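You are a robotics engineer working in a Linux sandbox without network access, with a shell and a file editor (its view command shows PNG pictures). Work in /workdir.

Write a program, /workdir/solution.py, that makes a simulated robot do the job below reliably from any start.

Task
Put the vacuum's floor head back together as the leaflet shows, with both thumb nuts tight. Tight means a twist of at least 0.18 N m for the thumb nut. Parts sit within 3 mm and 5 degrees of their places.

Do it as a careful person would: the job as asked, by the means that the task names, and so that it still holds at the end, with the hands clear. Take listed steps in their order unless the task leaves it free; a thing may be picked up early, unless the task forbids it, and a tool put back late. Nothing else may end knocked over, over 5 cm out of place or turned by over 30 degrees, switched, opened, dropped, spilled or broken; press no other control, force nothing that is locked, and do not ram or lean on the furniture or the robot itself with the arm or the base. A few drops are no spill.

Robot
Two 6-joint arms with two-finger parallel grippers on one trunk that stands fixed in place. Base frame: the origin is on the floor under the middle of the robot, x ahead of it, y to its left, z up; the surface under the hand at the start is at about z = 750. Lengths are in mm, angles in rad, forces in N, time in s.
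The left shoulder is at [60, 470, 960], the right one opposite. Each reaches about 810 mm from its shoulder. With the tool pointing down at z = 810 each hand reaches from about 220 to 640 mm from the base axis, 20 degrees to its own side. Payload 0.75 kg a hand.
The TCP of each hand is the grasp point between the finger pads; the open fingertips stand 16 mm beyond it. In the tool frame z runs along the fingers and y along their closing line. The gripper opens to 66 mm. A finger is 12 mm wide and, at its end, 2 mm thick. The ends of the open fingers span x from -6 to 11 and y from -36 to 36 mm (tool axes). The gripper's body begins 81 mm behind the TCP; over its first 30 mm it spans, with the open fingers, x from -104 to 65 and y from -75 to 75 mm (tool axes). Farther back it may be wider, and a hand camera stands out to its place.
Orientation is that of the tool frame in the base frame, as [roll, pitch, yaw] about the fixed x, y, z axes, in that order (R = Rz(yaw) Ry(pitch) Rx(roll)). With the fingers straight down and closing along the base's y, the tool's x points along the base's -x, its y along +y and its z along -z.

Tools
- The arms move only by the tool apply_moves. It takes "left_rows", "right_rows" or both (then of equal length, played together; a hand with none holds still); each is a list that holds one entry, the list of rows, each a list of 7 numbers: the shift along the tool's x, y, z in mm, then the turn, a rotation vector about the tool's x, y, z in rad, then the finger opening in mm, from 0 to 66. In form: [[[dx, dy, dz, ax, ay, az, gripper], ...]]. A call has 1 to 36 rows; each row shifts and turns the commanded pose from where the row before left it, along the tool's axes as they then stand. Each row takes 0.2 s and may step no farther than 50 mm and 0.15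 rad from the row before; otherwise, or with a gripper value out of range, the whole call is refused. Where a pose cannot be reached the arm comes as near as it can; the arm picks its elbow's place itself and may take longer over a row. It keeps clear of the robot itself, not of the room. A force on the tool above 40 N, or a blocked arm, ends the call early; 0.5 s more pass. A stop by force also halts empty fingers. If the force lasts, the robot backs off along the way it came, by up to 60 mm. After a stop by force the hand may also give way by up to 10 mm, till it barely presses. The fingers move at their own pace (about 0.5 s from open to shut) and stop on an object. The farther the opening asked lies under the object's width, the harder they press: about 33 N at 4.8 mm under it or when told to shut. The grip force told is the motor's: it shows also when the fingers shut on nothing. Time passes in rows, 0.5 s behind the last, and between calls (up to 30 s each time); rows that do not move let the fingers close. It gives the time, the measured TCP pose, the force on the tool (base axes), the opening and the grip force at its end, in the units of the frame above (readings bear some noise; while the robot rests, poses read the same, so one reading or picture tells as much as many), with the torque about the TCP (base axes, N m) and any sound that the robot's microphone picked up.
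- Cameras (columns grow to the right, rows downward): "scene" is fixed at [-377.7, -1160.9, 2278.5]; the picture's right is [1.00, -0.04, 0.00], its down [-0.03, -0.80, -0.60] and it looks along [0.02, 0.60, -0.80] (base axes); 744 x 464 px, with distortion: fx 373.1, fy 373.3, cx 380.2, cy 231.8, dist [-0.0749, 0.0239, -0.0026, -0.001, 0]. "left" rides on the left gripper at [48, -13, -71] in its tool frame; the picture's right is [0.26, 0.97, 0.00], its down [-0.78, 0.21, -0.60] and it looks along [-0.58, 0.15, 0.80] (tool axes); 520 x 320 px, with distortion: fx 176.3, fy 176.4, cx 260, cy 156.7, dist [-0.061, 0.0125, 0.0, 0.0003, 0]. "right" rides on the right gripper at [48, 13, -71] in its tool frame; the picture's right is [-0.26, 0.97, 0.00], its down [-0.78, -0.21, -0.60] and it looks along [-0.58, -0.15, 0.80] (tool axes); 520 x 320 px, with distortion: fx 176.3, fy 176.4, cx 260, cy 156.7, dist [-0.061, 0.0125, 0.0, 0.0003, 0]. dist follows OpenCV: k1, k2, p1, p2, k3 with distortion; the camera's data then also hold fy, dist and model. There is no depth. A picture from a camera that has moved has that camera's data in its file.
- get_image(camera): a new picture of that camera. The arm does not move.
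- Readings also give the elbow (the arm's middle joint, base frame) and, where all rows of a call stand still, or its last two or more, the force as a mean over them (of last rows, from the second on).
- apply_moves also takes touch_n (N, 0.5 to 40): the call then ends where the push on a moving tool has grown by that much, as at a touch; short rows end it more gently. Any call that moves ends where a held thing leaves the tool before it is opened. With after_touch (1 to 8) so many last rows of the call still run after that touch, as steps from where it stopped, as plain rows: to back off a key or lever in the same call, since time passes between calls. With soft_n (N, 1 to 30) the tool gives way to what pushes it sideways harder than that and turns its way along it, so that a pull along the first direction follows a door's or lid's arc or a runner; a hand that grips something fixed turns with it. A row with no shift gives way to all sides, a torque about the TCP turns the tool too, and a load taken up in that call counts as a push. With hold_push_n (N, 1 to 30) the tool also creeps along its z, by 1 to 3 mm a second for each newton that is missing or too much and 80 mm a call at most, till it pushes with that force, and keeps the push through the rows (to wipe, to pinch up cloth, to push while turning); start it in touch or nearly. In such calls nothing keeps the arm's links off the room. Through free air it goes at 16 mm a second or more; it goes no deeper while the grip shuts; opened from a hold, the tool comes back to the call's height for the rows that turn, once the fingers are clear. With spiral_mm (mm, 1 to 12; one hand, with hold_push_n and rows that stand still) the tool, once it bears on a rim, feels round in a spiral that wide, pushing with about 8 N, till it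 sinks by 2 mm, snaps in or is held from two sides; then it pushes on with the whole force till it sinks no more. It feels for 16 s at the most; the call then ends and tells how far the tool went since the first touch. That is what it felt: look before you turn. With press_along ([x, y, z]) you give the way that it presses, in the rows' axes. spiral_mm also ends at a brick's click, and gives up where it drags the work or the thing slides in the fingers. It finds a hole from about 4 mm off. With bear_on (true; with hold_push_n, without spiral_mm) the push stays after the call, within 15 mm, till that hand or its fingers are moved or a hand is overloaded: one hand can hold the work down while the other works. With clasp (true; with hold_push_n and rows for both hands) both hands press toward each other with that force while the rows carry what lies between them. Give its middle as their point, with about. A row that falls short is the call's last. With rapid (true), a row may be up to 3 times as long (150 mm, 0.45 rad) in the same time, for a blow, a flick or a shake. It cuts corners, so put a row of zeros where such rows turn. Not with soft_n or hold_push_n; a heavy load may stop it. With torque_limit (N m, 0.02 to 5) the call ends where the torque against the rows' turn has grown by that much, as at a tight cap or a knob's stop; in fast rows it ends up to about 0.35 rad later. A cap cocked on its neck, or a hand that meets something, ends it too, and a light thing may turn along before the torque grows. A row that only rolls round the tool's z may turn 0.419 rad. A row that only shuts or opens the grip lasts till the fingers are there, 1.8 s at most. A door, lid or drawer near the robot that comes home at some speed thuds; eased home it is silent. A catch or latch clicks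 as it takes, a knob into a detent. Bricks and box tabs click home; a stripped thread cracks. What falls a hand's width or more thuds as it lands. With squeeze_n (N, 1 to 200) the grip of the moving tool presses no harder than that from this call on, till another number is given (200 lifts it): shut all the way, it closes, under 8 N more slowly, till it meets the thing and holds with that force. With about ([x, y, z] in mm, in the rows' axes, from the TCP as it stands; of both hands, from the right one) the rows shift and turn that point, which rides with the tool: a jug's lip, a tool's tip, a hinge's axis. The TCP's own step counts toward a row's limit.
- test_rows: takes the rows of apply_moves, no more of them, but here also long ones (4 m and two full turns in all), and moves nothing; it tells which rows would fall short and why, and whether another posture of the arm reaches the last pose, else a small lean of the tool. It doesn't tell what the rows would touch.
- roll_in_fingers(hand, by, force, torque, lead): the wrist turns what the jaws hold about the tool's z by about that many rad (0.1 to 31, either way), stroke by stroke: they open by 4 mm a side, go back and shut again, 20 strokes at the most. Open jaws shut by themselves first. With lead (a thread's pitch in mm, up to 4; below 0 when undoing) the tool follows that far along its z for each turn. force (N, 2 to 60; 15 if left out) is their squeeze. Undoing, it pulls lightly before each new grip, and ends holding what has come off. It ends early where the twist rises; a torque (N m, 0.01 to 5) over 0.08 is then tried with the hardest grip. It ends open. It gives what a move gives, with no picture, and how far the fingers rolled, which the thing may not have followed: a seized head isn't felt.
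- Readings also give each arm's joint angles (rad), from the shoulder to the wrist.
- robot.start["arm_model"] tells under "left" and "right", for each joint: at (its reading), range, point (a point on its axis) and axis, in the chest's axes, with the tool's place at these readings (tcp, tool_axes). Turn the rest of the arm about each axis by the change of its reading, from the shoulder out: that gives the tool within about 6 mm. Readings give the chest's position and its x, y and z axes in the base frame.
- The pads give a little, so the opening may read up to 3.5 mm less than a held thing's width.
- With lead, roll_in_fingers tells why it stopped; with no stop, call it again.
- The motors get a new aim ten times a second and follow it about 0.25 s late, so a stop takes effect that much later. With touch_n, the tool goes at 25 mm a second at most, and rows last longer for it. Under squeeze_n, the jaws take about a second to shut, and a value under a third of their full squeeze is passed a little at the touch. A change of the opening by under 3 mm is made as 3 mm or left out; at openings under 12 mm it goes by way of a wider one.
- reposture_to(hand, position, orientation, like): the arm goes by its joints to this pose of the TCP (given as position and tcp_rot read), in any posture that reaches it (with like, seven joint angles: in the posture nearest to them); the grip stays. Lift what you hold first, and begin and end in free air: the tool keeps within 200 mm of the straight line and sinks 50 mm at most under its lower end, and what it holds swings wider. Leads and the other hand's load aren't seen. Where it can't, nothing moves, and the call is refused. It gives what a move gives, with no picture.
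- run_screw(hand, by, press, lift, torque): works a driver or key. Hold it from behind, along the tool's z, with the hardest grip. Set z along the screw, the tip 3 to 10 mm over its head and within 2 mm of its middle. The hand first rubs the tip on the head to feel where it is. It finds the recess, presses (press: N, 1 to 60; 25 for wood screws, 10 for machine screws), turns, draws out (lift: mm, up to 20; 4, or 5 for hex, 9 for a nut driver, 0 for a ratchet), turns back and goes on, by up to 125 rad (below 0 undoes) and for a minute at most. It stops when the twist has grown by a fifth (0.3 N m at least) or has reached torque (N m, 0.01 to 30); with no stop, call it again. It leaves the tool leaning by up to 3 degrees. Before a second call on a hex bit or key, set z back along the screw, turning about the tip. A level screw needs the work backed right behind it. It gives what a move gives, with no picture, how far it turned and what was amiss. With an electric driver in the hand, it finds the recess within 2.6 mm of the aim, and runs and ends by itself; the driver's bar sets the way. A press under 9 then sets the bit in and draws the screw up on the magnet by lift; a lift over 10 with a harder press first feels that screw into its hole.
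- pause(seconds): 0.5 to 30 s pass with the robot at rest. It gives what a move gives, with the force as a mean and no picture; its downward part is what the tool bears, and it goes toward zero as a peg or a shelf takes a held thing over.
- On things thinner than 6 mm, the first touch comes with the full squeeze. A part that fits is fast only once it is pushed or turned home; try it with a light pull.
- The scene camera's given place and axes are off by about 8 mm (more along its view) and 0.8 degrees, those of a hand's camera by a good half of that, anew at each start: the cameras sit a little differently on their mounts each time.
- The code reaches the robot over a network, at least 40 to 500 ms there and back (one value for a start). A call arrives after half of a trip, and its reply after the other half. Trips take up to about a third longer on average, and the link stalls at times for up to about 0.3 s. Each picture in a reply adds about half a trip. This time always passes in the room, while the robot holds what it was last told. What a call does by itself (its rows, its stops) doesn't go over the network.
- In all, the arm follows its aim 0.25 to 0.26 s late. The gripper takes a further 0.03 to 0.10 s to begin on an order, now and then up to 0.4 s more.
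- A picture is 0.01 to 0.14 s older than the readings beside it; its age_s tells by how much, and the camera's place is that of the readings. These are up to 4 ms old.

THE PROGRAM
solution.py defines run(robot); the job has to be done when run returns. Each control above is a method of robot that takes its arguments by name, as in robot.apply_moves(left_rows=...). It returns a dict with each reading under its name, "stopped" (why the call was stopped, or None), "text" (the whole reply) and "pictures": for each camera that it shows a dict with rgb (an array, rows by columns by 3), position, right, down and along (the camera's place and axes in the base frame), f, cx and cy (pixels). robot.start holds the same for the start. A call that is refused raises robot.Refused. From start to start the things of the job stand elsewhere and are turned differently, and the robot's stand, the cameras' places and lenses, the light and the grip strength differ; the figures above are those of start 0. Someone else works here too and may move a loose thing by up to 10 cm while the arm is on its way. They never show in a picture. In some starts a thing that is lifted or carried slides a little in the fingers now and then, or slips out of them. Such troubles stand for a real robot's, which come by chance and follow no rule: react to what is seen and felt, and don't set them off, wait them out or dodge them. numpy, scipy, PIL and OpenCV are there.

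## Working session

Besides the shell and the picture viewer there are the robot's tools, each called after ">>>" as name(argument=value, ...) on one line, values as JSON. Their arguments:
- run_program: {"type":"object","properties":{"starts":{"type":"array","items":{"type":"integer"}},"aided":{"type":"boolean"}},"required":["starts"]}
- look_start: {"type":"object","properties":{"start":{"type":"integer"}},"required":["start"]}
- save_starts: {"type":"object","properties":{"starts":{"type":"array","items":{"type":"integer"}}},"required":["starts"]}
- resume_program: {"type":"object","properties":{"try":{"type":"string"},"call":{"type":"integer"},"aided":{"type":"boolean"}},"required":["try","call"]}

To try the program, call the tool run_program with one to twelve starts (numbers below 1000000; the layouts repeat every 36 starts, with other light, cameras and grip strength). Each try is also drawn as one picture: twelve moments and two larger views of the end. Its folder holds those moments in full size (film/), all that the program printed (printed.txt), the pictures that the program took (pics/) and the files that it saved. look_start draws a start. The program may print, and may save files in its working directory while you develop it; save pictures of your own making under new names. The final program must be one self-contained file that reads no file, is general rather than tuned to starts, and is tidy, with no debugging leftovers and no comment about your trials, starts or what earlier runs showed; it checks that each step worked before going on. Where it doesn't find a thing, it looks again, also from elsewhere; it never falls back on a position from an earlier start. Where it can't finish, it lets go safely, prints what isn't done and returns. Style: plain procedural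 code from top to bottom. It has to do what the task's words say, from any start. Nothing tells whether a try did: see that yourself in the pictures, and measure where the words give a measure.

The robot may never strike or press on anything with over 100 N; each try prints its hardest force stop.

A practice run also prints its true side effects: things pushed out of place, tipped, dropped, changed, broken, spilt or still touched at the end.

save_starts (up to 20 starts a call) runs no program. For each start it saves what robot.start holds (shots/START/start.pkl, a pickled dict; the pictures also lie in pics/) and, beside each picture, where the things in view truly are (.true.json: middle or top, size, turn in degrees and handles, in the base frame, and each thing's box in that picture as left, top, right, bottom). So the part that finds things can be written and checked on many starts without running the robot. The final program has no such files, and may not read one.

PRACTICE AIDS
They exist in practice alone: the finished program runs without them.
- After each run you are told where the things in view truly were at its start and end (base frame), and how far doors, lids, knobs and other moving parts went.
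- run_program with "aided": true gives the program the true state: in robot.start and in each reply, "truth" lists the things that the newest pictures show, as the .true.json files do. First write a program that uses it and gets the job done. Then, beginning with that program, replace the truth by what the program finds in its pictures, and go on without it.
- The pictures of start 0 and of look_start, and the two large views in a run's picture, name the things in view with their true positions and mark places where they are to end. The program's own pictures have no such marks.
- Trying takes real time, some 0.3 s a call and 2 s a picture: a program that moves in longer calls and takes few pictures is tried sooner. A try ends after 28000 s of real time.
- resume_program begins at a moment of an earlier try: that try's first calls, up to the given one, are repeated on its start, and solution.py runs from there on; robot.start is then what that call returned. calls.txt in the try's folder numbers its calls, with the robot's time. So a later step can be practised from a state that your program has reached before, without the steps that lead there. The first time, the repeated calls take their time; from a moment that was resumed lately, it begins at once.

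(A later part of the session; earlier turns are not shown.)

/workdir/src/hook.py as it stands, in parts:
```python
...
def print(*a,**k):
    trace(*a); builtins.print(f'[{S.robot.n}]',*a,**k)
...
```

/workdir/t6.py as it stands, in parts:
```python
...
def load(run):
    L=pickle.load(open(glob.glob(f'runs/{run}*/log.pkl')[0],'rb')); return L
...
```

```bash
cd /workdir && cat src/h_hand.py src/i_board.py
```

```text
# ---------------------------------------------------------------- taking and putting down

# How far a part may be expected to shift and turn about the fingertips.
IN_FINGERS = {"block": [1.5, .5, 1.5, .02, .1, .02], "roller": [.1, .5, 1.5, .02, .1, .02],
              "wheel": [1.5, .2, 1.5, .005, 0, .005], "plate": [1.5, .5, 1.5, .02, .1, .02],
              "nut": [1.5, .3, 1.5, .005, .02, 0]}


def measure_held(hand, part):
    """Measures how the part sits between the fingers, where it may have slid or turned, and gives the picture."""
    view = look(hand)
    part.T = view.tip @ part.grip
    spread = np.array(IN_FINGERS[part.kind])
    T, share, count = fit(part.kind, part.T, [view], spread, others(part), view.tip)
    if share < SEEN[part.kind] + .05:
        slid = fit(part.kind, part.T, [view], spread + [2.5, 0, 1.5, 0, .2 * (spread[4] > 0), 0], others(part), view.tip)
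        T, share, count = slid if slid[1] > share + .05 else (T, share, count)
    note("held", part, T, share, count, [view])
    if share > .38 and count > 15:
        part.T = T
        part.grip = grip_of(part, view.tip)
    return view


def close_on(hand, T, opening, width):
    """Goes in to the pose T and shuts the fingers on something of that width."""
    S.grip[hand] = opening
    glide(hand, before(T), backed(T, 22), speed=60)
    for back in (14, 7):
        creep(hand, backed(T, back)[:3, 3])
    settle(hand, T[:3, 3], 1, .7)
    if not -5 < jaws(hand, 0) - width < 3:
        raise Trouble(f"the fingers shut to {S.width[hand]:.0f} mm instead of {width} mm")


def take(part, seat):
    """Picks a part up, and gives the grasp."""
    for _ in range(3):
        grasp, guess = plan(part, seat), part.T
        S.grip[grasp.hand] = 66
        travel(grasp.hand, before(grasp.T))
        if not refit(part, [look(grasp.hand)], [3, 3, .7, .01, .01, .1]):
            raise Trouble(f"the {part.kind} is not where it was")
        grasp.T, error = part.T @ inv(guess) @ grasp.T, gap(guess, part.T)
        if (norm(error[:3]) < 6 and norm(error[3:]) < .2 and reaches(grasp.hand, grasp.T)
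                and finger_room(grasp.T, grasp.opening, part) > 1):
            break
    else:
        raise Trouble(f"no grip on the {part.kind} was settled")
    hand = grasp.hand
    close_on(hand, grasp.T, grasp.opening, grasp.width)
    say("took", part.kind, hand, grasp.direct, G(tip_at(hand), grasp.T), "width", S.width[hand])
    part.grip = grip_of(part, tip_at(hand))
    part.grip[1, 3] *= part.kind == "plate"
    S.held = part
    glide(hand, raised(hand, shifted(tip_at(hand), 25 * Z), 0), raised(hand, tip_at(hand), 75), speed=80)
    measure_held(hand, part)
    return grasp


def bring(hand, part, T, height):
    """Moves a held part to that height over the pose T, setting it straight first if need be."""
    tip = shifted(T, height * Z) @ inv(part.grip)
    if norm(gap(tip_at(hand), tip)[3:]) > .015:
        glide(hand, shifted(tip, 4 * Z), speed=40)
    settle(hand, tip[:3, 3])


def lower(hand, part, T, *heights):
    for height in heights:
        creep(hand, (shifted(T, height * Z) @ inv(part.grip))[:3, 3])
    part.T = tip_at(hand) @ part.grip


def let_go(hand, spare=8):
    """Opens the fingers a little and draws them back."""
    relax(hand)
    S.held = None
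    jaws(hand, min(66, S.width[hand] + 2 + spare))
    glide(hand, raised(hand, before(tip_at(hand)), 0), speed=50)


def put_down(hand, part, opening, taker):
    found = free_place(hand, part, part.grip, opening, taker)
    if found is None:
        raise Trouble(f"there is no free place for the {part.kind}")
    T = found[1]
    travel(hand, shifted(T, 30 * Z) @ inv(part.grip))
    measure_held(hand, part)
    bring(hand, part, T, 10)
    lower(hand, part, T, 4, -1)
    let_go(hand)
    part.T = T


# ---------------------------------------------------------------- the steps of the leaflet

def hover(hand, part, place, height):
    """Holds the part over a pose in the housing and measures both."""
    travel(hand, shifted(S.housing.T @ place, height * Z) @ inv(part.grip))
    measure_housing([measure_held(hand, part)])


def insert_block(hand, part, place):
    """Dips one lower corner of the block into the slot, draws it into the slot's corner and stands it up."""
    side = SIDE[hand]
    corner, vertex = np.array([-38, 109.9 * side, 40]), np.array([23.5, -6 * side, -18])

    def at(x, y, z, tilt=1., rock=1., twist=.025):
        R = turn(-twist * side * Z) @ turn(.18 * tilt * side * X) @ turn(.09 * rock * Y)
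        return pose(corner + [x, -y * side, z] - R @ vertex, R @ place[:3, :3])

    def tip(*where):
        return S.housing.T @ at(*where) @ inv(part.grip)

    for _ in range(3):
        hover(hand, part, at(-2, -3.5, 0), 10)
        bring(hand, part, S.housing.T @ at(-2, -3.5, 0), 3)
        creep(hand, tip(-2, -3.5, -2.5)[:3, 3])
        glide(hand, tip(1, 2, -4), tip(1.5, 2, -6, .8, 0), tip(1.5, 2, -7, .6, 0, -.03), tip(1.5, 2, -7.5, .3, 0, .03),
              tip(1, 1.5, -8, 0, 0, -.025), tip(1, 1, -9, 0, 0, 0), speed=15, free=False)
        measure_held(hand, part)
        say("block z", part.T[2, 3])
        if part.T[2, 3] < 52:
            glide(hand, tip(-.5, -.5, -38, 0, 0, 0), speed=40, free=False)
            return let_go(hand)
        relax(hand)
        glide(hand, shifted(tip_at(hand), 15 * Z), speed=40)
    raise Trouble("the block does not enter its slot")


def insert_roller(hand, part, place):
    """Lowers the roller into its notches as far as the fingers have room between the walls."""
    hover(hand, part, place, 38)
    T = S.housing.T @ place
    bring(hand, part, T, 28)
    lower(hand, part, T, 20, 14, 9)
    settle(hand, (shifted(T, 9 * Z) @ inv(part.grip))[:3, 3], .6, .1)
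    say("roller", G(T, tip_at(hand) @ part.grip))
    let_go(hand, 2)


def shift_roller(by):
    """Pinches the roller as it lies in its bearings, and slides it along them; nothing else would centre it."""
    place = flat(-62, 0, 27.5)
    T = min((downward((S.housing.T @ place)[:3, 3], yaw + heading(S.housing.T[:3, 0])) for yaw in (np.pi / 2, -np.pi / 2)),
            key=lambda T: strain("left", T))
    S.grip["left"] = 66
    travel("left", before(T))
    measure_housing([look("left")])
    close_on("left", pose((S.housing.T @ place)[:3, 3], T), 33.5, 30)
    start = tip_at("left")
    settle("left", start[:3, 3] + by * Y, .5, .2)
    say("shifted", by, G(start, tip_at("left")), start[:3, 3], S.width["left"])
    jaws("left", 34)
    glide("left", before(tip_at("left")), speed=50)


def insert_wheel(hand, part, place):
    """Tries the wheel in its narrow pocket, a little to either side if need be, until it sinks in."""
    for aside in (0, 1.3, -1.3, 2.6, -2.6):
        hover(hand, part, place, 36)
        T = shifted(S.housing.T @ place, aside * SIDE[hand] * Y)
        bring(hand, part, T, 28)
        lower(hand, part, T, 21, 18)
        say("wheel in", aside, G(S.housing.T @ place, part.T))
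        if part.T[2, 3] < place[2, 3] + 23.3:
            lower(hand, part, T, 10, 4, 0)
            say("wheel", G(S.housing.T @ place, part.T))
            return let_go(hand)
        relax(hand)
        glide(hand, shifted(tip_at(hand), 12 * Z), speed=40)
    raise Trouble("the wheel does not enter its pocket")


def feel_onto_stud(hand, part, T, mouth, tilt, reach, pull=(0, 0, 0), depth=9):
    """Draws a tilted hole over a stud's top in sweeps until it hooks on, then levels and sinks it.

    T is the part's pose with the hole's mouth on the stud's top. Gives how far it has sunk."""
    top = carry(T, mouth)
    across = -outward(hand, top)
    out = np.cross(across, Z)

    def at(ahead, aside, down, lean=1., twist=0., pulled=0.):
        R = turn(twist * Z) @ turn(lean * tilt) @ T[:3, :3]
        place = top + (ahead - .4 * np.clip(down, 0, 4)) * out + aside * across - down * Z + pulled * np.array(pull)
        return pose(place - R @ mouth, R) @ inv(part.grip)

    def sunk():
        return top[2] - carry(tip_at(hand) @ part.grip, mouth)[2]

    glide(hand, at(-reach - 9, 0, -12), speed=40)
    glide(hand, at(-reach - 3, 0, -4), speed=20)
    for ahead in np.arange(-reach, reach + 1.5, 1.25):
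        glide(hand, at(ahead - .6, 1.5 + reach, 3), at(ahead, -1.5 - reach, 3.5), speed=10, free=False)
        d = carry(tip_at(hand) @ part.grip, mouth) - top
        say("sweep", d @ out, d @ across, d[2])
        if sunk() > 2:
            glide(hand, at(ahead, 0, 6, .7, .02), at(ahead, 0, 8, .5, -.02, .5), at(0, 0, 9, .3, .015, 1),
                  at(0, 0, (9 + depth) / 2, 0, -.015, 1), at(0, 0, depth, 0, 0, .5), speed=10, free=False)
            break
    return sunk()


def insert_plate(hand, part, place):
    T = shifted(S.housing.T @ place, 15 * Z)
    for reach in (2.5, 4, 6):
        travel(hand, shifted(T, 15 * Z) @ inv(part.grip))
        measure_held(hand, part)
        sunk = feel_onto_stud(hand, part, T, np.array([28, 0, -7]), -.14 * Y, reach, -6 * X, 19)
        say("plate", G(T, tip_at(hand) @ part.grip))
        if sunk > 12:
            return let_go(hand)
        relax(hand)
        glide(hand, shifted(tip_at(hand), 20 * Z), speed=30)
    raise Trouble("the plate does not go over the studs")


def twist(hand):
    """The torque with which the hand turns about its own z, as the motors tell it, in N m."""
    return -forward(hand, S.q[hand])[:3, 2] @ S.reply[hand + "_torque"]


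def insert_nut(hand, part, place):
    """Feels the held nut onto its stud, on which it slides down to the thread."""
    for _ in range(5):
        hover(hand, part, place, 26)
        T = shifted(S.housing.T @ place, -1.5 * np.cross(Z, outward(hand, place[:3, 3])))
        lower(hand, part, T, 20, 15, 10)
        say("nut at", G(S.housing.T @ place, part.T))
        down = -tip_at(hand)[2, :3]
        if not send(hand, [[0] * 6] * 5, hold_push_n=8, spiral_mm=4, press_along=down.tolist()):
            send(hand, [[*down, 0, 0, 0]] * 12, touch_n=.5)  # a stop takes the command back to the arm
        S.aim[hand] = S.q[hand].copy()
        measure_housing([measure_held(hand, part)])
        miss = gap(S.housing.T @ place, part.T)
        say("nut on", G(S.housing.T @ place, part.T))
        if miss[2] < 8.5 and norm(miss[:2]) < 4.5 and part.T[2, 2] > .97:
            return let_go(hand)
        glide(hand, shifted(tip_at(hand), 20 * Z), speed=30)
        if part.grip[2, 2] > -.98:
            raise Trouble("the nut has tipped in the fingers")
    raise Trouble("the nut does not go onto its stud")


def grip_nut(hand, part, angle):
    """Winds the open hand back to that angle, sets the wrist's axis over the nut and shuts the fingers."""
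    tip = tip_at(hand)
    lean = np.cross(tip[:3, 2], -Z)
    if norm(lean) > .04:
        glide(hand, nudge(tip, np.r_[0, 0, 0, lean]), speed=30)
    roll(hand, angle - .1)
    roll(hand, angle)
    part.T = flat(*part.T[:3, 3])
    if not refit(part, [look(hand)], [2, 2, 2, .01, .01, 0]):
        raise Trouble("the nut is not on its stud")
    tip = tip_at(hand)
    place = np.r_[part.T[:2, 3], max(part.T[2, 3] - 3.5, 38.5)] + TIP[0, 3] * tip[:3, 0]
    settle(hand, place, 1.8, .8)
    say("  nut", part.T[:3, 3], tip[:3, 3] - place, tip_at(hand)[:3, 3] - place, norm(tip[:2, 2]))
    if not 20 < jaws(hand, 0) < 28:
        raise Trouble("the fingers missed the nut")


def idle_twist(hand):
    """What the wrist's own friction reads as while it turns freely."""
    readings = []
    for _ in range(6):
        roll(hand, S.q[hand][5] + .07)
        readings.append(twist(hand))
    return np.mean(sorted(readings)[2:])


def wrench(hand, idle):
    """Turns the gripped nut on in small steps until it is well over 0.18 N m or slips; gives the twists felt."""
    twists = [0.]
    while (S.q[hand][5] < 1 and S.width[hand] > 21.5 and max(twists) < .31
           and sum(felt > .22 for felt in twists) < 4):
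        roll(hand, S.q[hand][5] + .07)
        twists.append(twist(hand) - idle)
    say("  twists", idle, twists, S.width[hand])
    return twists


def tighten(hand, part):
    """Runs the nut down its thread in long strokes, then makes it tight."""
    S.grip[hand] = 35
    travel(hand, downward(part.T[:3, 3] + 12 * Z, -SIDE[hand]))
    idle, snug = idle_twist(hand), False
    for _ in range(16):
        grip_nut(hand, part, -1 if snug else -2.6)
        if snug and part.T[2, 3] < 41.5 and tip_at(hand)[2, 3] > 35.5:
            twists = wrench(hand, idle)
            if max(twists) > .29 or sum(felt > .22 for felt in twists) > 1:
                return let_go(hand)
            snug = max(twists) > .1
        else:
            snug = roll(hand, 2.6, .22, torque_limit=.15) is not None
        jaws(hand, 35)
    raise Trouble("the nut does not get tight")


# ---------------------------------------------------------------- sliding the board

def shove(hand, way, down, slack):
    """Moves the fingertips by way, bearing down with down N; after some slack the board comes along."""
    start, ahead, gone = tip_at(hand), 0, 0
    try:
        while gone < norm(way) - 10 and ahead < gone + 90:
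            target = min(ahead, norm(way))
            q = joints_for(hand, shifted(start, unit(way) * target))
            force = (10 + (ahead - target) / 4) * unit(way) - down * Z
            command(hand, q + slopes(hand, q)[:, :3] @ force / STIFFNESS, step=.02)
            ahead, gone = ahead + 8, gap(start, tip_at(hand))[:3] @ unit(way)
        say("shove", ahead, G(start, tip_at(hand)), np.round(S.reply[hand + "_mean force"]))
        relax(hand)
    finally:
        moved = gap(start, tip_at(hand))[:3] - slack * unit(way)
        S.cal[:2] += (turn(S.cal[3] * Z) @ moved)[:2]
        S.astray = True


def haul_board(goal):
    """Draws the board to where both arms reach the whole housing, by the housing's near wall."""
    way = turn(-S.cal[3] * Z) @ np.r_[goal - S.cal[:2], 0]
    options = []
    for hand in HANDS:
        for y in np.arange(-90, 91, 10):
            for lean in (0, .1, .2, .3):
                for yaw in (np.pi / 2, -np.pi / 2):
                    T = downward(carry(S.housing.T, (-88, y, 10)), yaw, -lean * SIDE[hand] * X)
                    if reaches(hand, T, before(T), shifted(T, way)) and finger_room(T, 24, S.housing) > 4:
                        twist = abs(np.cross(T[:3, 3], way)[2]) / 320 ** 2
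                        options.append((10 * twist + lean + .05 * abs(joints_for(hand, T)[5]), len(options), hand, T))
    if not options:
        raise Trouble("the housing is out of reach")
    _, _, hand, T = min(options)
    say("haul", hand, way, T[:3, 3], T[:3, 2])
    S.grip[hand] = 24
    travel(hand, before(T))
    look(hand)
    glide(hand, before(T), backed(T, 12), speed=50)
    settle(hand, T[:3, 3], 1.5)
    if not 1 < jaws(hand, 0) < 10:
        raise Trouble("the fingers missed the housing's wall")
    shove(hand, way, 5, 2)
    jaws(hand, 20)
    glide(hand, raised(hand, backed(tip_at(hand), 50), 0), speed=50)
    find_board(hand)


def push_board(way):
    """Pushes the board along x or y, with the shut fingertips on the mat against the housing."""
    along = unit(way)
    aside = np.clip(wrap(S.cal[3] - S.home[2]) * 280 ** 2 / norm(way), -60, 60)
    place = carry(S.housing.T, (-102, aside, 3) if along[0] else (-5, -137 * along[1], 3))
    way = way + 22 * along
    options = []
    for hand in HANDS:
        for yaw in np.arange(4) * np.pi / 2:
            for lean in (.3, .4, .5, .6):
                T = downward(place, yaw, lean * np.cross(along, Z))
                if (reaches(hand, T, before(T), shifted(T, way), before(shifted(T, way)))
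                        and finger_room(shifted(T, 7 * along), 0, None) > 1):
                    options.append((strain(hand, T) + strain(hand, shifted(T, way)) + lean, len(options), hand, T))
    if not options:
        raise Trouble("the housing is out of reach")
    _, _, hand, T = min(options)
    say("push", hand, way, T[:3, 3], T[:3, 2])
    S.grip[hand] = 0
    travel(hand, before(T))
    glide(hand, backed(T, 12), speed=50)
    settle(hand, T[:3, 3], 2)
    shove(hand, way, 6, 14)
    S.grip[hand] = 0
    glide(hand, raised(hand, before(tip_at(hand)), 0), speed=50)
    find_board(hand)


def return_board():
    """Pushes the board back to where it lay, stopping a little short of the things behind it."""
    for axis in (1, 0, 1, 0):
        way = turn(-S.cal[3] * Z) @ np.r_[S.home[:2] - [14, 0] - S.cal[:2], 0]
        say("return", way, S.cal[3] - S.home[2])
        if abs(way[axis]) > 16 and (axis == 1 or way[0] > 0):
            push_board(way * np.eye(3)[axis])
    if norm(S.home[:2] - S.cal[:2]) > 42:
        raise Trouble("the board is not back in its place")
```

```bash
cd /workdir && cat src/j_run.py src/hook.py r0.py x9.py ed.py mkr x8.py
```

```text
# ---------------------------------------------------------------- the whole job

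# The seats in the housing's frame, in the leaflet's order, and the hands that may fill them.
SEATS = [SimpleNamespace(kind=kind, T=flat(x, y * SIDE[hands[0]], z, yaw), hands=hands)
         for kind, x, y, z, yaw in (("block", -62, 116.4, 22, np.pi / 2), ("roller", -62, 0, 24.2, np.pi / 2),
                                    ("wheel", -2, 98.3, 25.5, np.pi / 2), ("plate", -30, 0, 37, 0), ("nut", -2, 52.3, 40, 0))
         for hands in ((("left",), ("right",)) if y else (HANDS,))]
INSERT = {"block": insert_block, "roller": insert_roller, "wheel": insert_wheel, "plate": insert_plate, "nut": insert_nut}
# How far off in x, y, z and tilt a seated part may be measured. A wheel that is in its pocket at all lies right,
# and so does a plate that lies flat, though it may have drawn the housing along in its nest.
PLAY = {"block": (2.5, 2.5, 2.5, .08), "roller": (2.5, 1.4, 2.5, .05), "wheel": (5.5, 4.5, 5.5, .15),
        "plate": (7, 5, 2, .035), "nut": (4, 4, 8.5, .2)}


def misfit(part, seat):
    """How far off its seat a part was last measured, in x, y, z and tilt."""
    T = inv(S.housing.T) @ upright(part)
    return np.r_[T[:3, 3] - seat.T[:3, 3], norm(T[:3, 2] - Z)]


def inspect(part):
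    """Measures a part from two sides; looks for it if it is not there."""
    place = part.T[:3, 3]
    views = views_about(place, 170, 2)
    if norm(place[:2] - [-30, 0]) < 150:
        measure_housing(views)
    if not refit(part, views, [2, 3 if part.kind == "roller" else 2, 2, .04, .04, .04]):
        forget(part)
        seek(part.kind, place)
    elif part.kind == "roller":
        measure_ends(part, views[-1])


def recover():
    """After a mishap: puts down what is still held, gets the hand clear and finds out how things stand."""
    hand, held = S.out, S.held
    if held is not None and S.width[hand] < 4:
        S.held = None
        forget(held)
    relax(hand)
    if S.held is None:
        let_go(hand)
    else:
        glide(hand, raised(hand, shifted(tip_at(hand), 25 * Z), 75), speed=40)
        put_down(hand, held, S.width[hand] + 12, hand)
    if S.astray:
        find_board(hand)
    if any(part is S.part for part in S.parts):
        inspect(S.part)
    elif S.part is not None and S.part.kind in missing():
        seek(S.part.kind, S.part.T[:3, 3])
    S.part = None


def persist(tries, step, *arguments):
    """Does a step, and after each mishap does it again; True if it was done."""
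    for _ in range(tries):
        try:
            if S.mishap:
                recover()
                S.mishap = False
            step(*arguments)
            return True
        except (Trouble, S.robot.Refused, np.linalg.LinAlgError) as trouble:
            print(f"Mishap: {trouble}.")
            S.mishap = True
    return False


def take_stock():
    for hand in HANDS:
        measure_mount(hand)
        find_board(hand)
    S.home = S.cal[[0, 1, 3]]
    find_parts(survey(OVERVIEW, 290))
    while missing():
        seek(missing()[0])


def clear_edges():
    """Moves in those parts that lie on or over the board's edge, and would fall off as it slides."""
    for part in S.parts:
        margin = 12 if part.kind in ("wheel", "roller") else 4
        if np.any(np.abs(part.T[:2, 3]) > np.array([190, 440]) - margin):
            S.part = part
            grasp = take(part, None)
            put_down(grasp.hand, part, grasp.opening, grasp.taker)
            inspect(part)
    S.part = None


def bring_board_near():
    goal = np.array([max(420, S.home[0] - 155), 0])
    for _ in range(3):
        if S.cal[0] < goal[0] + 20 and abs(S.cal[1]) < 20:
            return
        haul_board(goal)


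def next_part(seat):
    """The loose part for a seat: one that is in it or nearly, else the one farthest to the seat's side."""
    if not any(part.kind == seat.kind and not part.done for part in S.parts):
        seek(seat.kind)
    return min((part for part in S.parts if part.kind == seat.kind and not part.done),
               key=lambda part: (norm(part.T[:3, 3] - seat.T[:3, 3]) > 40, -part.T[1, 3] * seat.T[1, 3]))


def move(part, seat):
    """Takes a part to its seat if one grip will do, else to a place from which one will."""
    rehearsed = rehearse(part, seat) if part.kind == "plate" else None
    grasp = take(part, seat)
    found = grasp.direct and seating(grasp.hand, part.kind, part.grip, seat)
    if not found:
        return put_down(grasp.hand, part, grasp.opening, seat.hands[0])
    S.cal, S.cov = rehearsed or (S.cal, S.cov)
    INSERT[part.kind](grasp.hand, part, found[1])
    if part.kind != "nut":
        part.T = S.housing.T @ found[1]


def install(seat):
    """Works on a seat until its part is seen to be in it; a nut is then tightened."""
    for _ in range(6):
        part = S.part = next_part(seat)
        off = misfit(part, seat)
        fits = np.abs(off) < PLAY[part.kind]
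        say("seat", part.kind, off)
        if fits.all():
            if part.kind == "nut":
                tighten(seat.hands[0], part)
            part.T, part.place, part.done, S.part = S.housing.T @ seat.T, seat.T, True, None
            return
        if part.kind == "roller" and fits[[0, 2, 3]].all():
            shift_roller(-off[1])
        else:
            move(part, seat)
        inspect(part)
    raise Trouble(f"the {seat.kind} does not get into its seat")


def rehearse(part, seat):
    """Calibrates the empty hand where it will bring the plate, which will hide the mat from the camera."""
    grasp = plan(part, seat)
    if grasp.direct:
        T = S.housing.T @ seat.T @ inv(grip_of(part, grasp.T))
        S.grip[grasp.hand] = 66
        for height in (60, 25):
            travel(grasp.hand, shifted(T, height * Z))
            measure_housing([look(grasp.hand)])
    return S.cal.copy(), S.cov.copy()


def withdraw():
    for hand in HANDS:
        park(hand)


def begin(robot):
    S.robot, S.out, S.held, S.part, S.home = robot, "right", None, None, None
    S.mishap = S.astray = False
    S.housing, S.parts = SimpleNamespace(kind="housing", T=flat(-2, 0), place=np.eye(4), done=True), []
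    S.q, S.width, S.grip = {}, {}, {hand: 66 for hand in HANDS}
    read(robot.start)
    S.aim, S.looked = dict(S.q), dict(S.q)
    S.mount = {hand: inv(forward(hand, S.q[hand]) @ TIP) @ camera_of(robot.start["pictures"][hand]) for hand in HANDS}
    S.cal = np.r_[520, 0, 759, np.zeros(25)]
    S.cov = np.diag(np.r_[80, 80, 2, .05, np.tile([.025] * 6 + [4] * 3 + [.006] * 3, 2)] ** 2)


def run(robot):
    begin(robot)
    steps = [("finding the parts", 2, take_stock), ("clearing the board's edges", 4, clear_edges),
             ("drawing the board near", 3, bring_board_near),
             *[(f"fitting the {seat.hands[0] + ' ' if seat.T[1, 3] else ''}{seat.kind}", 6, install, seat) for seat in SEATS]]
    undone = []
    for name, *step in steps:
        if undone or not persist(*step):
            undone.append(name)
    S.part = None
    if S.home is not None and not persist(3, return_board):
        undone.append("putting the board back")
    S.astray = False
    if not persist(3, withdraw):
        undone.append("taking the hands clear")
    print(f"Not done: {', '.join(undone)}." if undone else "The floor head is together and both nuts are tight.")
# ---- dev only
import pickle, time, traceback, os
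np.set_printoptions(precision=2, suppress=True, linewidth=220)
LOG=[]
import builtins
TRACE=[]
def trace(*a): TRACE.append(' '.join(map(str,a)))
def print(*a,**k):
    trace(*a); builtins.print(f'[{S.robot.n}]',*a,**k)
class Spy:
    def __init__(s,r): s.r=r; s.start=r.start; s.Refused=r.Refused; s.n=0; LOG.append(('start',{},r.start))
    def __getattr__(s,name):
        def f(**kw):
            out=getattr(s.r,name)(**kw); s.n+=1; LOG.append((name,kw,out))
            if name!='get_image':
                ex=' | '.join(l for l in out['text'].split('\n') if not l.startswith(('left_','right_','chest','clock','stops so far')) and 'joints allow' not in l)
                if ex: trace(f'   [{s.n}] {name}:',ex[:VERB])
            return out
        return f
VERB=260
KEEP={}
def dump():
    open('trace.txt','w').write('\n'.join(TRACE)+'\n')
    pickle.dump(LOG,open('log.pkl','wb')); pickle.dump(KEEP,open('keep.pkl','wb'))
def truth(cam='scene'):
    r=S.robot.get_image(camera=cam); T=r.get('truth') or []
    return T['things'] if isinstance(T,dict) else T
KIND={'bearing block':'block','small wheel':'wheel','brush roller':'roller','sole plate':'plate','thumb nut':'nut','floor head housing':'housing'}
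def true_parts(L=None):
    L=L or truth()
    b=[t for t in L if 'board' in t['name']][0]; B=flat(*b['centre'][:2],759,np.radians(b['yaw']+90)); P=[]
    for t in L:
        k=KIND.get(t['name'])
        if k and k!='housing': P.append(SimpleNamespace(kind=k,T=inv(B)@flat(*t['centre'],np.radians(t['yaw']+(90 if k=='plate' else 0))),tilt=t['tilt']))
    return P
def tell(kind=None):
    print('  TRUE',' | '.join(f"{p.kind} {p.T[:3,3].round(1)} {np.degrees(heading(p.T[:3,0])):.0f} t{p.tilt}" for p in true_parts() if kind in (None,p.kind)))
def store(v,parts=(),tag=''):
    KEEP.setdefault('views',[]).append({**{k:x for k,x in v.__dict__.items() if k in('hand','q','K','dist','width','located','cam','tip')},'rgb':v.rgb.astype(np.uint8),'free':v.free.astype(np.uint8),'parts':[SimpleNamespace(kind=p.kind,T=p.T.copy()) for p in parts],'tag':tag})
def G(A,B):
    g=gap(A,B); return f"{g[:3].round(1)} {(g[3:]*1000).round(0)}"
def save_state():
    KEEP['S']={k:v for k,v in S.__dict__.items() if k not in('robot','reply','views')}; KEEP['cal']=S.cal; KEEP['mount']=S.mount
def short(x):
    if isinstance(x,(float,np.floating)): return f'{x:.2f}' if abs(x)<3 else f'{x:.1f}'
    if isinstance(x,(list,tuple)): return '('+' '.join(map(short,x))+')'
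    return str(x)
def say(*a): trace(f'[{S.robot.n}]',*map(short,a))
def note(tag,part,T,share,count,views):
    if LOUD: say('  ',tag,part.kind,G(part.T,T),f'{share:.2f} {count}')
    for v in views: store(v,[SimpleNamespace(kind=part.kind,T=T)],f'{S.robot.n} {tag} {part.kind} {share:.2f}')
LOUD=True
def checkpoint(name,loud=1):
    pickle.dump({'n':S.robot.n,'S':{k:v for k,v in S.__dict__.items() if k not in('robot','reply','views')}},open(f'cp_{name}.pkl','wb'))
def restore(robot,run,name):
    import glob
    c=pickle.load(open(glob.glob(f'/workdir/runs/{run}*/cp_{name}.pkl')[0],'rb')); S.__dict__.update(c['S']); S.robot=Spy(robot); S.robot.n=c['n']; S.reply=robot.start
def spy(view,lost,miss,count,share,information,odd):
    if GRID or odd>40 or count<7: say("     grid",int(lost),miss[:3].round(1),(miss[3:]*1000).round(),f"{count:.0f} {share:.2f} odd {odd:.0f}")
GRID=False
_persist,_run=persist,run
def persist(tries,step,*a):
    name={'take_stock':'stock','clear_edges':'edges','bring_board_near':'haul','return_board':'back','withdraw':'park'}.get(step.__name__) or 's%d'%[s is a[0] for s in SEATS].index(True)
    t=time.process_time(); ok=_persist(tries,step,*a)
    (trace if ok else print)('==',name,ok,S.robot.n,f"clock {S.reply['clock']:.0f} cpu {time.process_time()-t:.0f}"); checkpoint(name,0); dump()
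    return ok
def run(robot):
    try: _run(Spy(robot))
    except Exception: traceback.print_exc(file=__import__('sys').stdout)
    save_state(); dump()
def run(robot):
    begin(Spy(robot)); S.robot=robot; robot.n=0; out=[]; dice=np.random.default_rng(1); S.cal[:4]=0
    while len(out)<700:
        hand='right'
        T=downward((dice.uniform(225,370),dice.uniform(-480,80),dice.uniform(755,830)),dice.uniform(-3.14,3.14),dice.uniform(0,.85)*(turn(dice.uniform(-1.7,1.7)*Z)@-Y))
        if not reaches(hand,T): continue
        q=joints_for(hand,T); path=[forward(hand,S.q[hand]+t*(q-S.q[hand])) for t in np.linspace(0,1,5)]
        rows=[[*map(float,np.r_[(inv(A)@B)[:3,3],turn_of(inv(A)@B)]),30.] for A,B in zip(path,path[1:])]
        try: r=robot.test_rows(right_rows=[rows])
        except robot.Refused as e: print(e); continue
        out.append((T,q,r['text']))
    pickle.dump(out,open('probe.pkl','wb'))
    import collections,re
    for k,v in collections.Counter(re.sub(r'[\d.]+','#',o[2])[:200] for o in out).most_common(8): print(v,k)
def sub(p,a,b,c=1):
    p='/workdir/src/'+[f for f in __import__('os').listdir('/workdir/src') if f.startswith(p+'_')][0] if len(p)==1 else p
    s=open(p).read(); assert a in s,(p,a); open(p,'w').write(s.replace(a,b) if c==0 else s.replace(a,b,c))
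#!/bin/bash
# mkr RUN FIRST [LAST] : build a resume program; prints the call number
cd /workdir; cat > r1.py <<F
def run(robot):
    restore(robot,'$1','$2'); S.__dict__.setdefault('astray',False); $4
    main('$2','$3')
F
./mk x8.py r1.py; python -c "
import pickle,glob;print(glob.glob('runs/$1*')[0],pickle.load(open(glob.glob('runs/$1*/cp_$2.pkl')[0],'rb'))['n'])"

def stages():
    return [('stock',2,take_stock),('edges',4,clear_edges),('haul',3,bring_board_near)]+[(f's{i}',6,install,seat) for i,seat in enumerate(SEATS)]+[('back',3,return_board),('park',2,withdraw)]
def main(first=None,last=None):
    on=first is None
    try:
        for name,*a in stages():
            if on:
                t=time.process_time(); ok=persist(*a); (trace if ok and name not in ('back','s7') else print)('==',name,ok,S.robot.n,f"clock {S.reply['clock']:.0f} cpu {time.process_time()-t:.0f}"); checkpoint(name,0)
                if not ok or name==last: break
            on=on or name==first
    except Exception: traceback.print_exc(file=__import__('sys').stdout)
    save_state(); dump()
```

```bash
cd /workdir && cat > t28.py <<'E'
import pickle, numpy as np, collections, re
import sol
from sol import *
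np.set_printoptions(precision=2,suppress=True,linewidth=200)
D=pickle.load(open('runs/052_start0/probe.pkl','rb'))
for k,v in collections.Counter(re.sub(r'[\d.]+','#',o[2])[:330] for o in D).most_common(8): print(v,repr(k))
bad=np.array(['body' in o[2] for o in D]); print(bad.sum())
for T,q,t in D:
    if 'body' in t: print(T[:3,3].round(),T[:3,2],T[:3,0],q, re.findall(r'[Rr]ows? [\d, -]+',t)[:2])
E
python t28.py | head -100
```

```text
626 'every row is in reach'
28 "right hand would fall short: row # (row #: the arm would meet the robot's body; short by # mm and # rad; no clear posture reaches the last pose from here; it does with the tool turned by [-#, #, -#] rad about the base axes)"
13 "right hand would fall short: row # (row #: the arm would meet the robot's body; short by # mm and # rad; no clear posture reaches the last pose from here; it does with the tool turned by [#, #, #] rad about the base axes)"
12 "right hand would fall short: row # (row #: the arm would meet the robot's body; short by # mm and # rad; no clear posture reaches the last pose from here; it does with the tool turned by [-#, #, #] rad about the base axes)"
12 "right hand would fall short: row # (row #: the arm would meet the robot's body; short by # mm and # rad; no clear posture reaches the last pose from here; it does with the tool turned by [#, #, -#] rad about the base axes)"
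7 "right hand would fall short: row # (row #: the arm would meet the robot's body; short by # mm and # rad; no clear posture reaches the last pose from here)"
1 "right hand would fall short: row # (row #: the arm would meet the robot's body; short by # mm and # rad; another posture of the arm reaches the last pose)"
1 "right hand would fall short: row #, # (row #: the arm would meet the robot's body; short by # mm and # rad; no clear posture reaches the last pose from here; it does with the tool turned by [#, #, -#] rad about the base axes)"
74
[ 265. -476.  803.] [ 0.48 -0.44 -0.76] [-0.28 -0.9   0.34] [ 0.73  0.03  2.88 -1.4   0.72  0.67] ['row 4 ', 'row 4']
[ 240. -125.  784.] [ 0.51 -0.12 -0.85] [-0.17 -0.99  0.04] [ 1.39  0.48  1.98 -0.76  0.87  0.52] ['row 4 ', 'row 4']
[236.  59. 796.] [ 0.4   0.16 -0.9 ] [ 0.17 -0.98 -0.1 ] [ 1.4   0.74  1.36 -0.51  0.86 -0.02] ['row 4 ', 'row 4']
[ 234. -451.  771.] [-0.09 -0.74 -0.67] [ 0.61  0.49 -0.62] [ 0.74  0.44  2.44 -0.59  1.05 -2.76] ['row 4 ', 'row 4']
[267.  59. 775.] [ 0.46  0.57 -0.68] [-0.04 -0.75 -0.66] [ 1.31  0.67  1.78 -1.86  0.32  1.72] ['row 4 ', 'row 4']
[ 250. -440.  761.] [ 0.03  0.07 -1.  ] [0.91 0.42 0.06] [0.07 0.05 2.73 0.21 0.33 2.58] ['row 4 ', 'row 4']
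[ 287. -324.  804.] [ 0.47 -0.42 -0.78] [ 0.79 -0.2   0.58] [ 1.09  0.25  2.42 -0.89  0.9  -0.98] ['row 4 ', 'row 4']
[ 288. -327.  781.] [ 0.11 -0.72 -0.69] [0.99 0.02 0.14] [ 0.98  0.54  2.06 -0.55  1.25 -1.75] ['row 4 ', 'row 4']
[ 270. -285.  769.] [ 0.63 -0.08 -0.78] [ 0.75 -0.22  0.63] [ 1.23  0.31  2.61 -1.51  0.67 -0.23] ['row 4 ', 'row 4']
[ 231. -419.  794.] [ 0.16  0.18 -0.97] [-0.03  0.98  0.17] [ 0.07 -0.22  2.86  0.48  0.36  1.18] ['row 4 ', 'row 4']
[293. -95. 780.] [ 0.53 -0.41 -0.74] [ 0.7  -0.29  0.65] [ 1.32  0.77  1.51 -0.69  1.28 -1.01] ['row 4 ', 'row 4']
[231. -50. 773.] [-0.06  0.47 -0.88] [-0.48  0.76  0.44] [1.04 0.46 2.04 0.9  0.38 1.29] ['row 4 ', 'row 4']
[ 248. -233.  786.] [ 0.51 -0.16 -0.85] [ 0.37 -0.85  0.38] [ 1.3   0.29  2.35 -0.9   0.75 -0.01] ['row 4 ', 'row 4']
[ 254. -428.  765.] [ 0.33 -0.53 -0.78] [ 0.81 -0.26  0.52] [ 0.91  0.31  2.67 -1.03  0.75 -0.82] ['row 4 ', 'row 4']
[ 247. -464.  820.] [ 0.24  0.36 -0.9 ] [-0.51  0.84  0.2 ] [-0.49 -0.22  2.79  0.75  0.67 -0.04] ['row 4 ', 'row 4']
[ 229. -402.  777.] [ 0.28 -0.23 -0.93] [-0.47  0.81 -0.34] [ 0.81 -0.01  2.8  -0.88  0.49  2.64] ['row 4 ', 'row 4']
[ 235. -144.  789.] [ 0.17 -0.71 -0.68] [-0.46  0.55 -0.69] [ 1.29  0.82  1.4  -0.37  1.66  2.41] ['row 4 ', 'row 4']
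[ 233. -463.  763.] [ 0.04  0.01 -1.  ] [-0.04  1.    0.01] [0.   0.   2.78 0.04 0.32 1.5 ] ['row 4 ', 'row 4']
[ 242. -467.  800.] [ 0.04 -0.01 -1.  ] [0.96 0.26 0.04] [ 0.03 -0.18  2.74 -0.03  0.54  2.93] ['row 4 ', 'row 4']
[ 247. -453.  788.] [ 0.18  0.35 -0.92] [0.18 0.91 0.38] [-0.4  -0.04  2.8   0.89  0.53  0.57] ['row 4 ', 'row 4']
[ 233. -370.  760.] [ 0.27 -0.66 -0.7 ] [-0.89  0.1  -0.44] [ 1.12  0.47  2.4  -0.69  1.    1.99] ['row 4 ', 'row 4']
[ 280. -325.  773.] [ 0.53 -0.06 -0.84] [ 0.82 -0.2   0.54] [ 1.    0.19  2.7  -1.61  0.51 -0.37] ['row 4 ', 'row 4']
[ 231. -123.  810.] [ 0.19 -0.64 -0.74] [ 0.48  0.72 -0.5 ] [ 1.31  0.75  1.4  -0.36  1.64 -2.87] ['row 4 ', 'row 4']
[ 231. -106.  804.] [ 0.52  0.15 -0.84] [-0.37 -0.85 -0.38] [ 1.39  0.34  2.14 -0.98  0.63  1.12] ['row 4 ', 'row 4']
[ 277. -236.  777.] [ 0.56 -0.34 -0.75] [-0.22 -0.94  0.26] [ 1.27  0.45  2.2  -0.91  0.94  0.57] ['row 4 ', 'row 4']
[ 251. -453.  802.] [ 0.3  -0.33 -0.89] [-0.3   0.86 -0.42] [ 0.6  -0.13  2.81 -0.92  0.59  2.6 ] ['row 4 ', 'row 4']
[262. -71. 772.] [ 0.17 -0.53 -0.83] [ 0.47 -0.69  0.55] [ 1.27  0.94  1.13 -0.33  1.58 -0.77] ['row 4 ', 'row 4']
[ 235. -454.  824.] [ 0.44 -0.53 -0.73] [-0.7   0.31 -0.65] [ 1.   -0.05  2.82 -0.96  0.93  2.35] ['row 4 ', 'row 4']
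[ 261. -304.  769.] [ 0.31 -0.43 -0.85] [ 0.25  0.9  -0.37] [ 1.09  0.34  2.34 -0.68  0.86 -2.88] ['row 4 ', 'row 4']
[ 292. -427.  783.] [ 0.48  0.51 -0.71] [0.46 0.54 0.7 ] [-0.5   0.26  2.85  1.79  0.77  0.01] ['row 4 ', 'row 4']
[259. -30. 794.] [ 0.58  0.39 -0.72] [-0.63 -0.35 -0.7 ] [ 1.36  0.49  2.05 -1.58  0.5   2.24] ['row 4 ', 'row 4']
[242. -91. 777.] [ 0.46  0.06 -0.89] [ 0.24 -0.97  0.05] [ 1.35  0.47  1.99 -0.78  0.66  0.15] ['row 4 ', 'row 4']
[ 282. -414.  776.] [ 0.3  -0.15 -0.94] [0.95 0.13 0.28] [ 0.52  0.03  2.74 -1.03  0.33 -1.75] ['row 4 ', 'row 4']
[254.  65. 816.] [ 0.72 -0.06 -0.7 ] [-0.29  0.88 -0.37] [ 1.5   0.92  1.09 -0.85  1.27  2.93] ['row 4 ', 'row 4']
[ 257. -253.  792.] [ 0.61  0.1  -0.79] [ 0.76 -0.37  0.53] [ 1.26  0.18  2.64 -1.61  0.58 -0.02] ['row 4 ', 'row 4']
[ 286. -306.  804.] [ 0.68 -0.29 -0.67] [ 0.62 -0.25  0.74] [ 1.25  0.29  2.52 -1.22  0.91 -0.43] ['row 4 ', 'row 4']
[ 233. -431.  816.] [ 0.13  0.04 -0.99] [-0.21 -0.98 -0.07] [ 0.23 -0.32  2.78  0.02  0.55 -1.14] ['row 4 ', 'row 4']
[ 250. -211.  792.] [ 0.63  0.01 -0.78] [-0.27  0.94 -0.21] [ 1.36  0.27  2.45 -1.28  0.7  -2.57] ['row 4 ', 'row 4']
[236. -76. 763.] [ 0.02  0.24 -0.97] [-0.33  0.92  0.22] [1.1  0.47 1.97 0.19 0.49 2.18] ['row 4 ', 'row 4']
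[ 240. -412.  763.] [ 0.1  -0.47 -0.88] [ 0.63  0.71 -0.31] [ 0.79  0.24  2.59 -0.65  0.72 -2.69] ['row 4 ', 'row 4']
[ 230. -167.  786.] [ 0.12 -0.45 -0.88] [ 0.69  0.68 -0.25] [ 1.23  0.55  1.79 -0.29  1.23 -2.59] ['row 4 ', 'row 4']
[ 308. -458.  816.] [ 0.32  0.67 -0.67] [ 0.95 -0.23  0.22] [-0.64  0.19  2.6   1.11  0.94  1.69] ['row 4 ', 'row 4']
[242.  12. 777.] [ 0.63 -0.34 -0.7 ] [-0.15 -0.94  0.32] [ 1.49  1.05  0.97 -0.72  1.52  0.13] ['row 4 ', 'row 4']
[ 242. -281.  758.] [ 0.72  0.09 -0.69] [-0.35 -0.8  -0.48] [ 1.41  0.43  2.73 -1.87  0.82  2.31] ['row 4 ', 'row 4']
[ 230. -283.  805.] [ 0.36 -0.22 -0.9 ] [0.53 0.85 0.  ] [ 1.2   0.1   2.48 -0.65  0.77 -2.43] ['row 4 ', 'row 4']
[232. -41. 777.] [ 0.52 -0.11 -0.85] [0.38 0.92 0.12] [ 1.44  0.66  1.65 -0.68  1.   -2.41] ['row 4 ', 'row 4']
[ 251. -125.  763.] [ 0.5   0.09 -0.86] [-0.62 -0.65 -0.43] [ 1.32  0.44  2.15 -1.05  0.57  1.49] ['row 4 ', 'row 4']
[ 240. -444.  794.] [ 0.03 -0.33 -0.94] [1.   0.02 0.02] [ 0.52 -0.02  2.67 -0.48  0.7  -2.24] ['row 4 ', 'row 4']
[ 238. -194.  804.] [ 0.48  0.29 -0.83] [0.39 0.77 0.49] [ 1.24  0.11  2.58 -1.64  0.37 -1.37] ['row 4 ', 'row 4']
[298.  -4. 780.] [ 0.61  0.43 -0.67] [0.58 0.33 0.74] [ 1.29  0.61  1.95 -1.81  0.5  -0.74] ['row 4 ', 'row 4']
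[ 278. -167.  756.] [ 0.59  0.03 -0.81] [0.75 0.36 0.56] [ 1.28  0.46  2.26 -1.3   0.61 -1.06] ['row 4 ', 'row 4']
[ 247. -219.  756.] [ 0.35 -0.27 -0.9 ] [0.9  0.35 0.24] [ 1.23  0.42  2.2  -0.63  0.78 -1.72] ['row 4 ', 'row 4']
[247.  22. 773.] [ 0.66  0.17 -0.73] [0.14 0.93 0.34] [ 1.48  0.73  1.63 -1.07  0.82 -2.18] ['row 4 ', 'row 4']
[235.  69. 809.] [ 0.43  0.31 -0.85] [ 0.79 -0.59  0.19] [ 1.41  0.67  1.49 -0.65  0.67 -0.69] ['row 4 ', 'row 4']
[ 331. -171.  783.] [ 0.73 -0.13 -0.67] [0.27 0.96 0.11] [ 1.24  0.52  2.13 -1.28  0.87 -2.09] ['row 4 ', 'row 4']
[227. -61. 812.] [ 0.41  0.22 -0.88] [0.5  0.76 0.42] [ 1.36  0.36  2.03 -0.75  0.55 -2.11] ['row 4 ', 'row 4']
[ 237. -444.  824.] [ 0.24 -0.29 -0.93] [ 0.63 -0.68  0.38] [ 0.64 -0.27  2.79 -0.62  0.71 -1.18] ['row 4 ', 'row 4']
[269.  69. 759.] [ 0.49 -0.06 -0.87] [0.68 0.66 0.33] [ 1.39  1.01  0.98 -0.56  1.18 -2.23] ['row 4 ', 'row 4']
[236. -46. 768.] [ 0.23  0.02 -0.97] [-0.78  0.6  -0.18] [ 1.27  0.58  1.72 -0.31  0.78  2.12] ['row 4 ', 'row 4']
[333.  23. 789.] [ 0.6  -0.08 -0.79] [0.79 0.23 0.57] [ 1.3   0.87  1.21 -0.74  1.09 -1.68] ['row 4 ', 'row 4']
[ 249. -230.  783.] [ 0.21 -0.37 -0.9 ] [ 0.51  0.83 -0.22] [ 1.15  0.37  2.11 -0.43  0.97 -2.75] ['row 4 ', 'row 4']
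[ 249. -192.  763.] [ 0.25 -0.02 -0.97] [-0.29 -0.95 -0.06] [ 1.13  0.33  2.24 -0.49  0.53  0.28] ['row 4 ', 'row 4']
[239. -98. 777.] [ 0.72 -0.12 -0.68] [ 0.45 -0.67  0.59] [ 1.52  0.64  1.88 -1.    1.04 -0.11] ['row 4 ', 'row 4']
[ 243. -366.  785.] [ 0.26 -0.19 -0.95] [-0.18  0.95 -0.24] [ 0.84 -0.    2.69 -0.69  0.53  2.81] ['row 4 ', 'row 4']
[ 234. -240.  809.] [ 0.43  0.13 -0.9 ] [0.08 0.98 0.17] [ 1.18  0.01  2.6  -1.01  0.42 -2.51] ['row 4 ', 'row 4']
[ 226. -273.  767.] [ 0.72 -0.05 -0.7 ] [-0.7  -0.04 -0.71] [ 1.5   0.38  2.62 -1.42  0.81  2.85] ['row 3, 4 ', 'row 3']
[266.  22. 755.] [ 0.42  0.51 -0.75] [ 0.9  -0.11  0.43] [ 1.29  0.65  1.9  -1.88  0.28 -0.08] ['row 4 ', 'row 4']
[282.  11. 792.] [ 0.47  0.36 -0.8 ] [0.84 0.09 0.53] [ 1.29  0.57  1.81 -1.04  0.42 -1.15] ['row 4 ', 'row 4']
[247. -27. 778.] [ 0.35 -0.37 -0.86] [ 0.71  0.7  -0.02] [ 1.36  0.88  1.19 -0.44  1.42 -2.42] ['row 4 ', 'row 4']
[247.  49. 797.] [ 0.54  0.34 -0.77] [-0.28 -0.78 -0.55] [ 1.41  0.65  1.65 -1.02  0.6   1.12] ['row 4 ', 'row 4']
[ 238. -471.  804.] [ 0.3  -0.35 -0.89] [ 0.68  0.73 -0.06] [ 0.58 -0.19  2.88 -0.93  0.61 -2.57] ['row 4 ', 'row 4']
[ 253. -400.  788.] [ 0.36 -0.55 -0.75] [-0.48 -0.8   0.36] [ 1.02  0.26  2.58 -0.87  0.89  0.63] ['row 4 ', 'row 4']
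[261.  10. 756.] [ 0.6  -0.39 -0.7 ] [ 0.1  -0.83  0.55] [ 1.45  1.15  0.85 -0.7   1.56 -0.26] ['row 4 ', 'row 4']
[ 282. -399.  780.] [ 0.18  0.05 -0.98] [ 0.98 -0.01  0.18] [ 0.33 -0.01  2.69 -0.05  0.27 -2.76] ['row 4 ', 'row 4']
```

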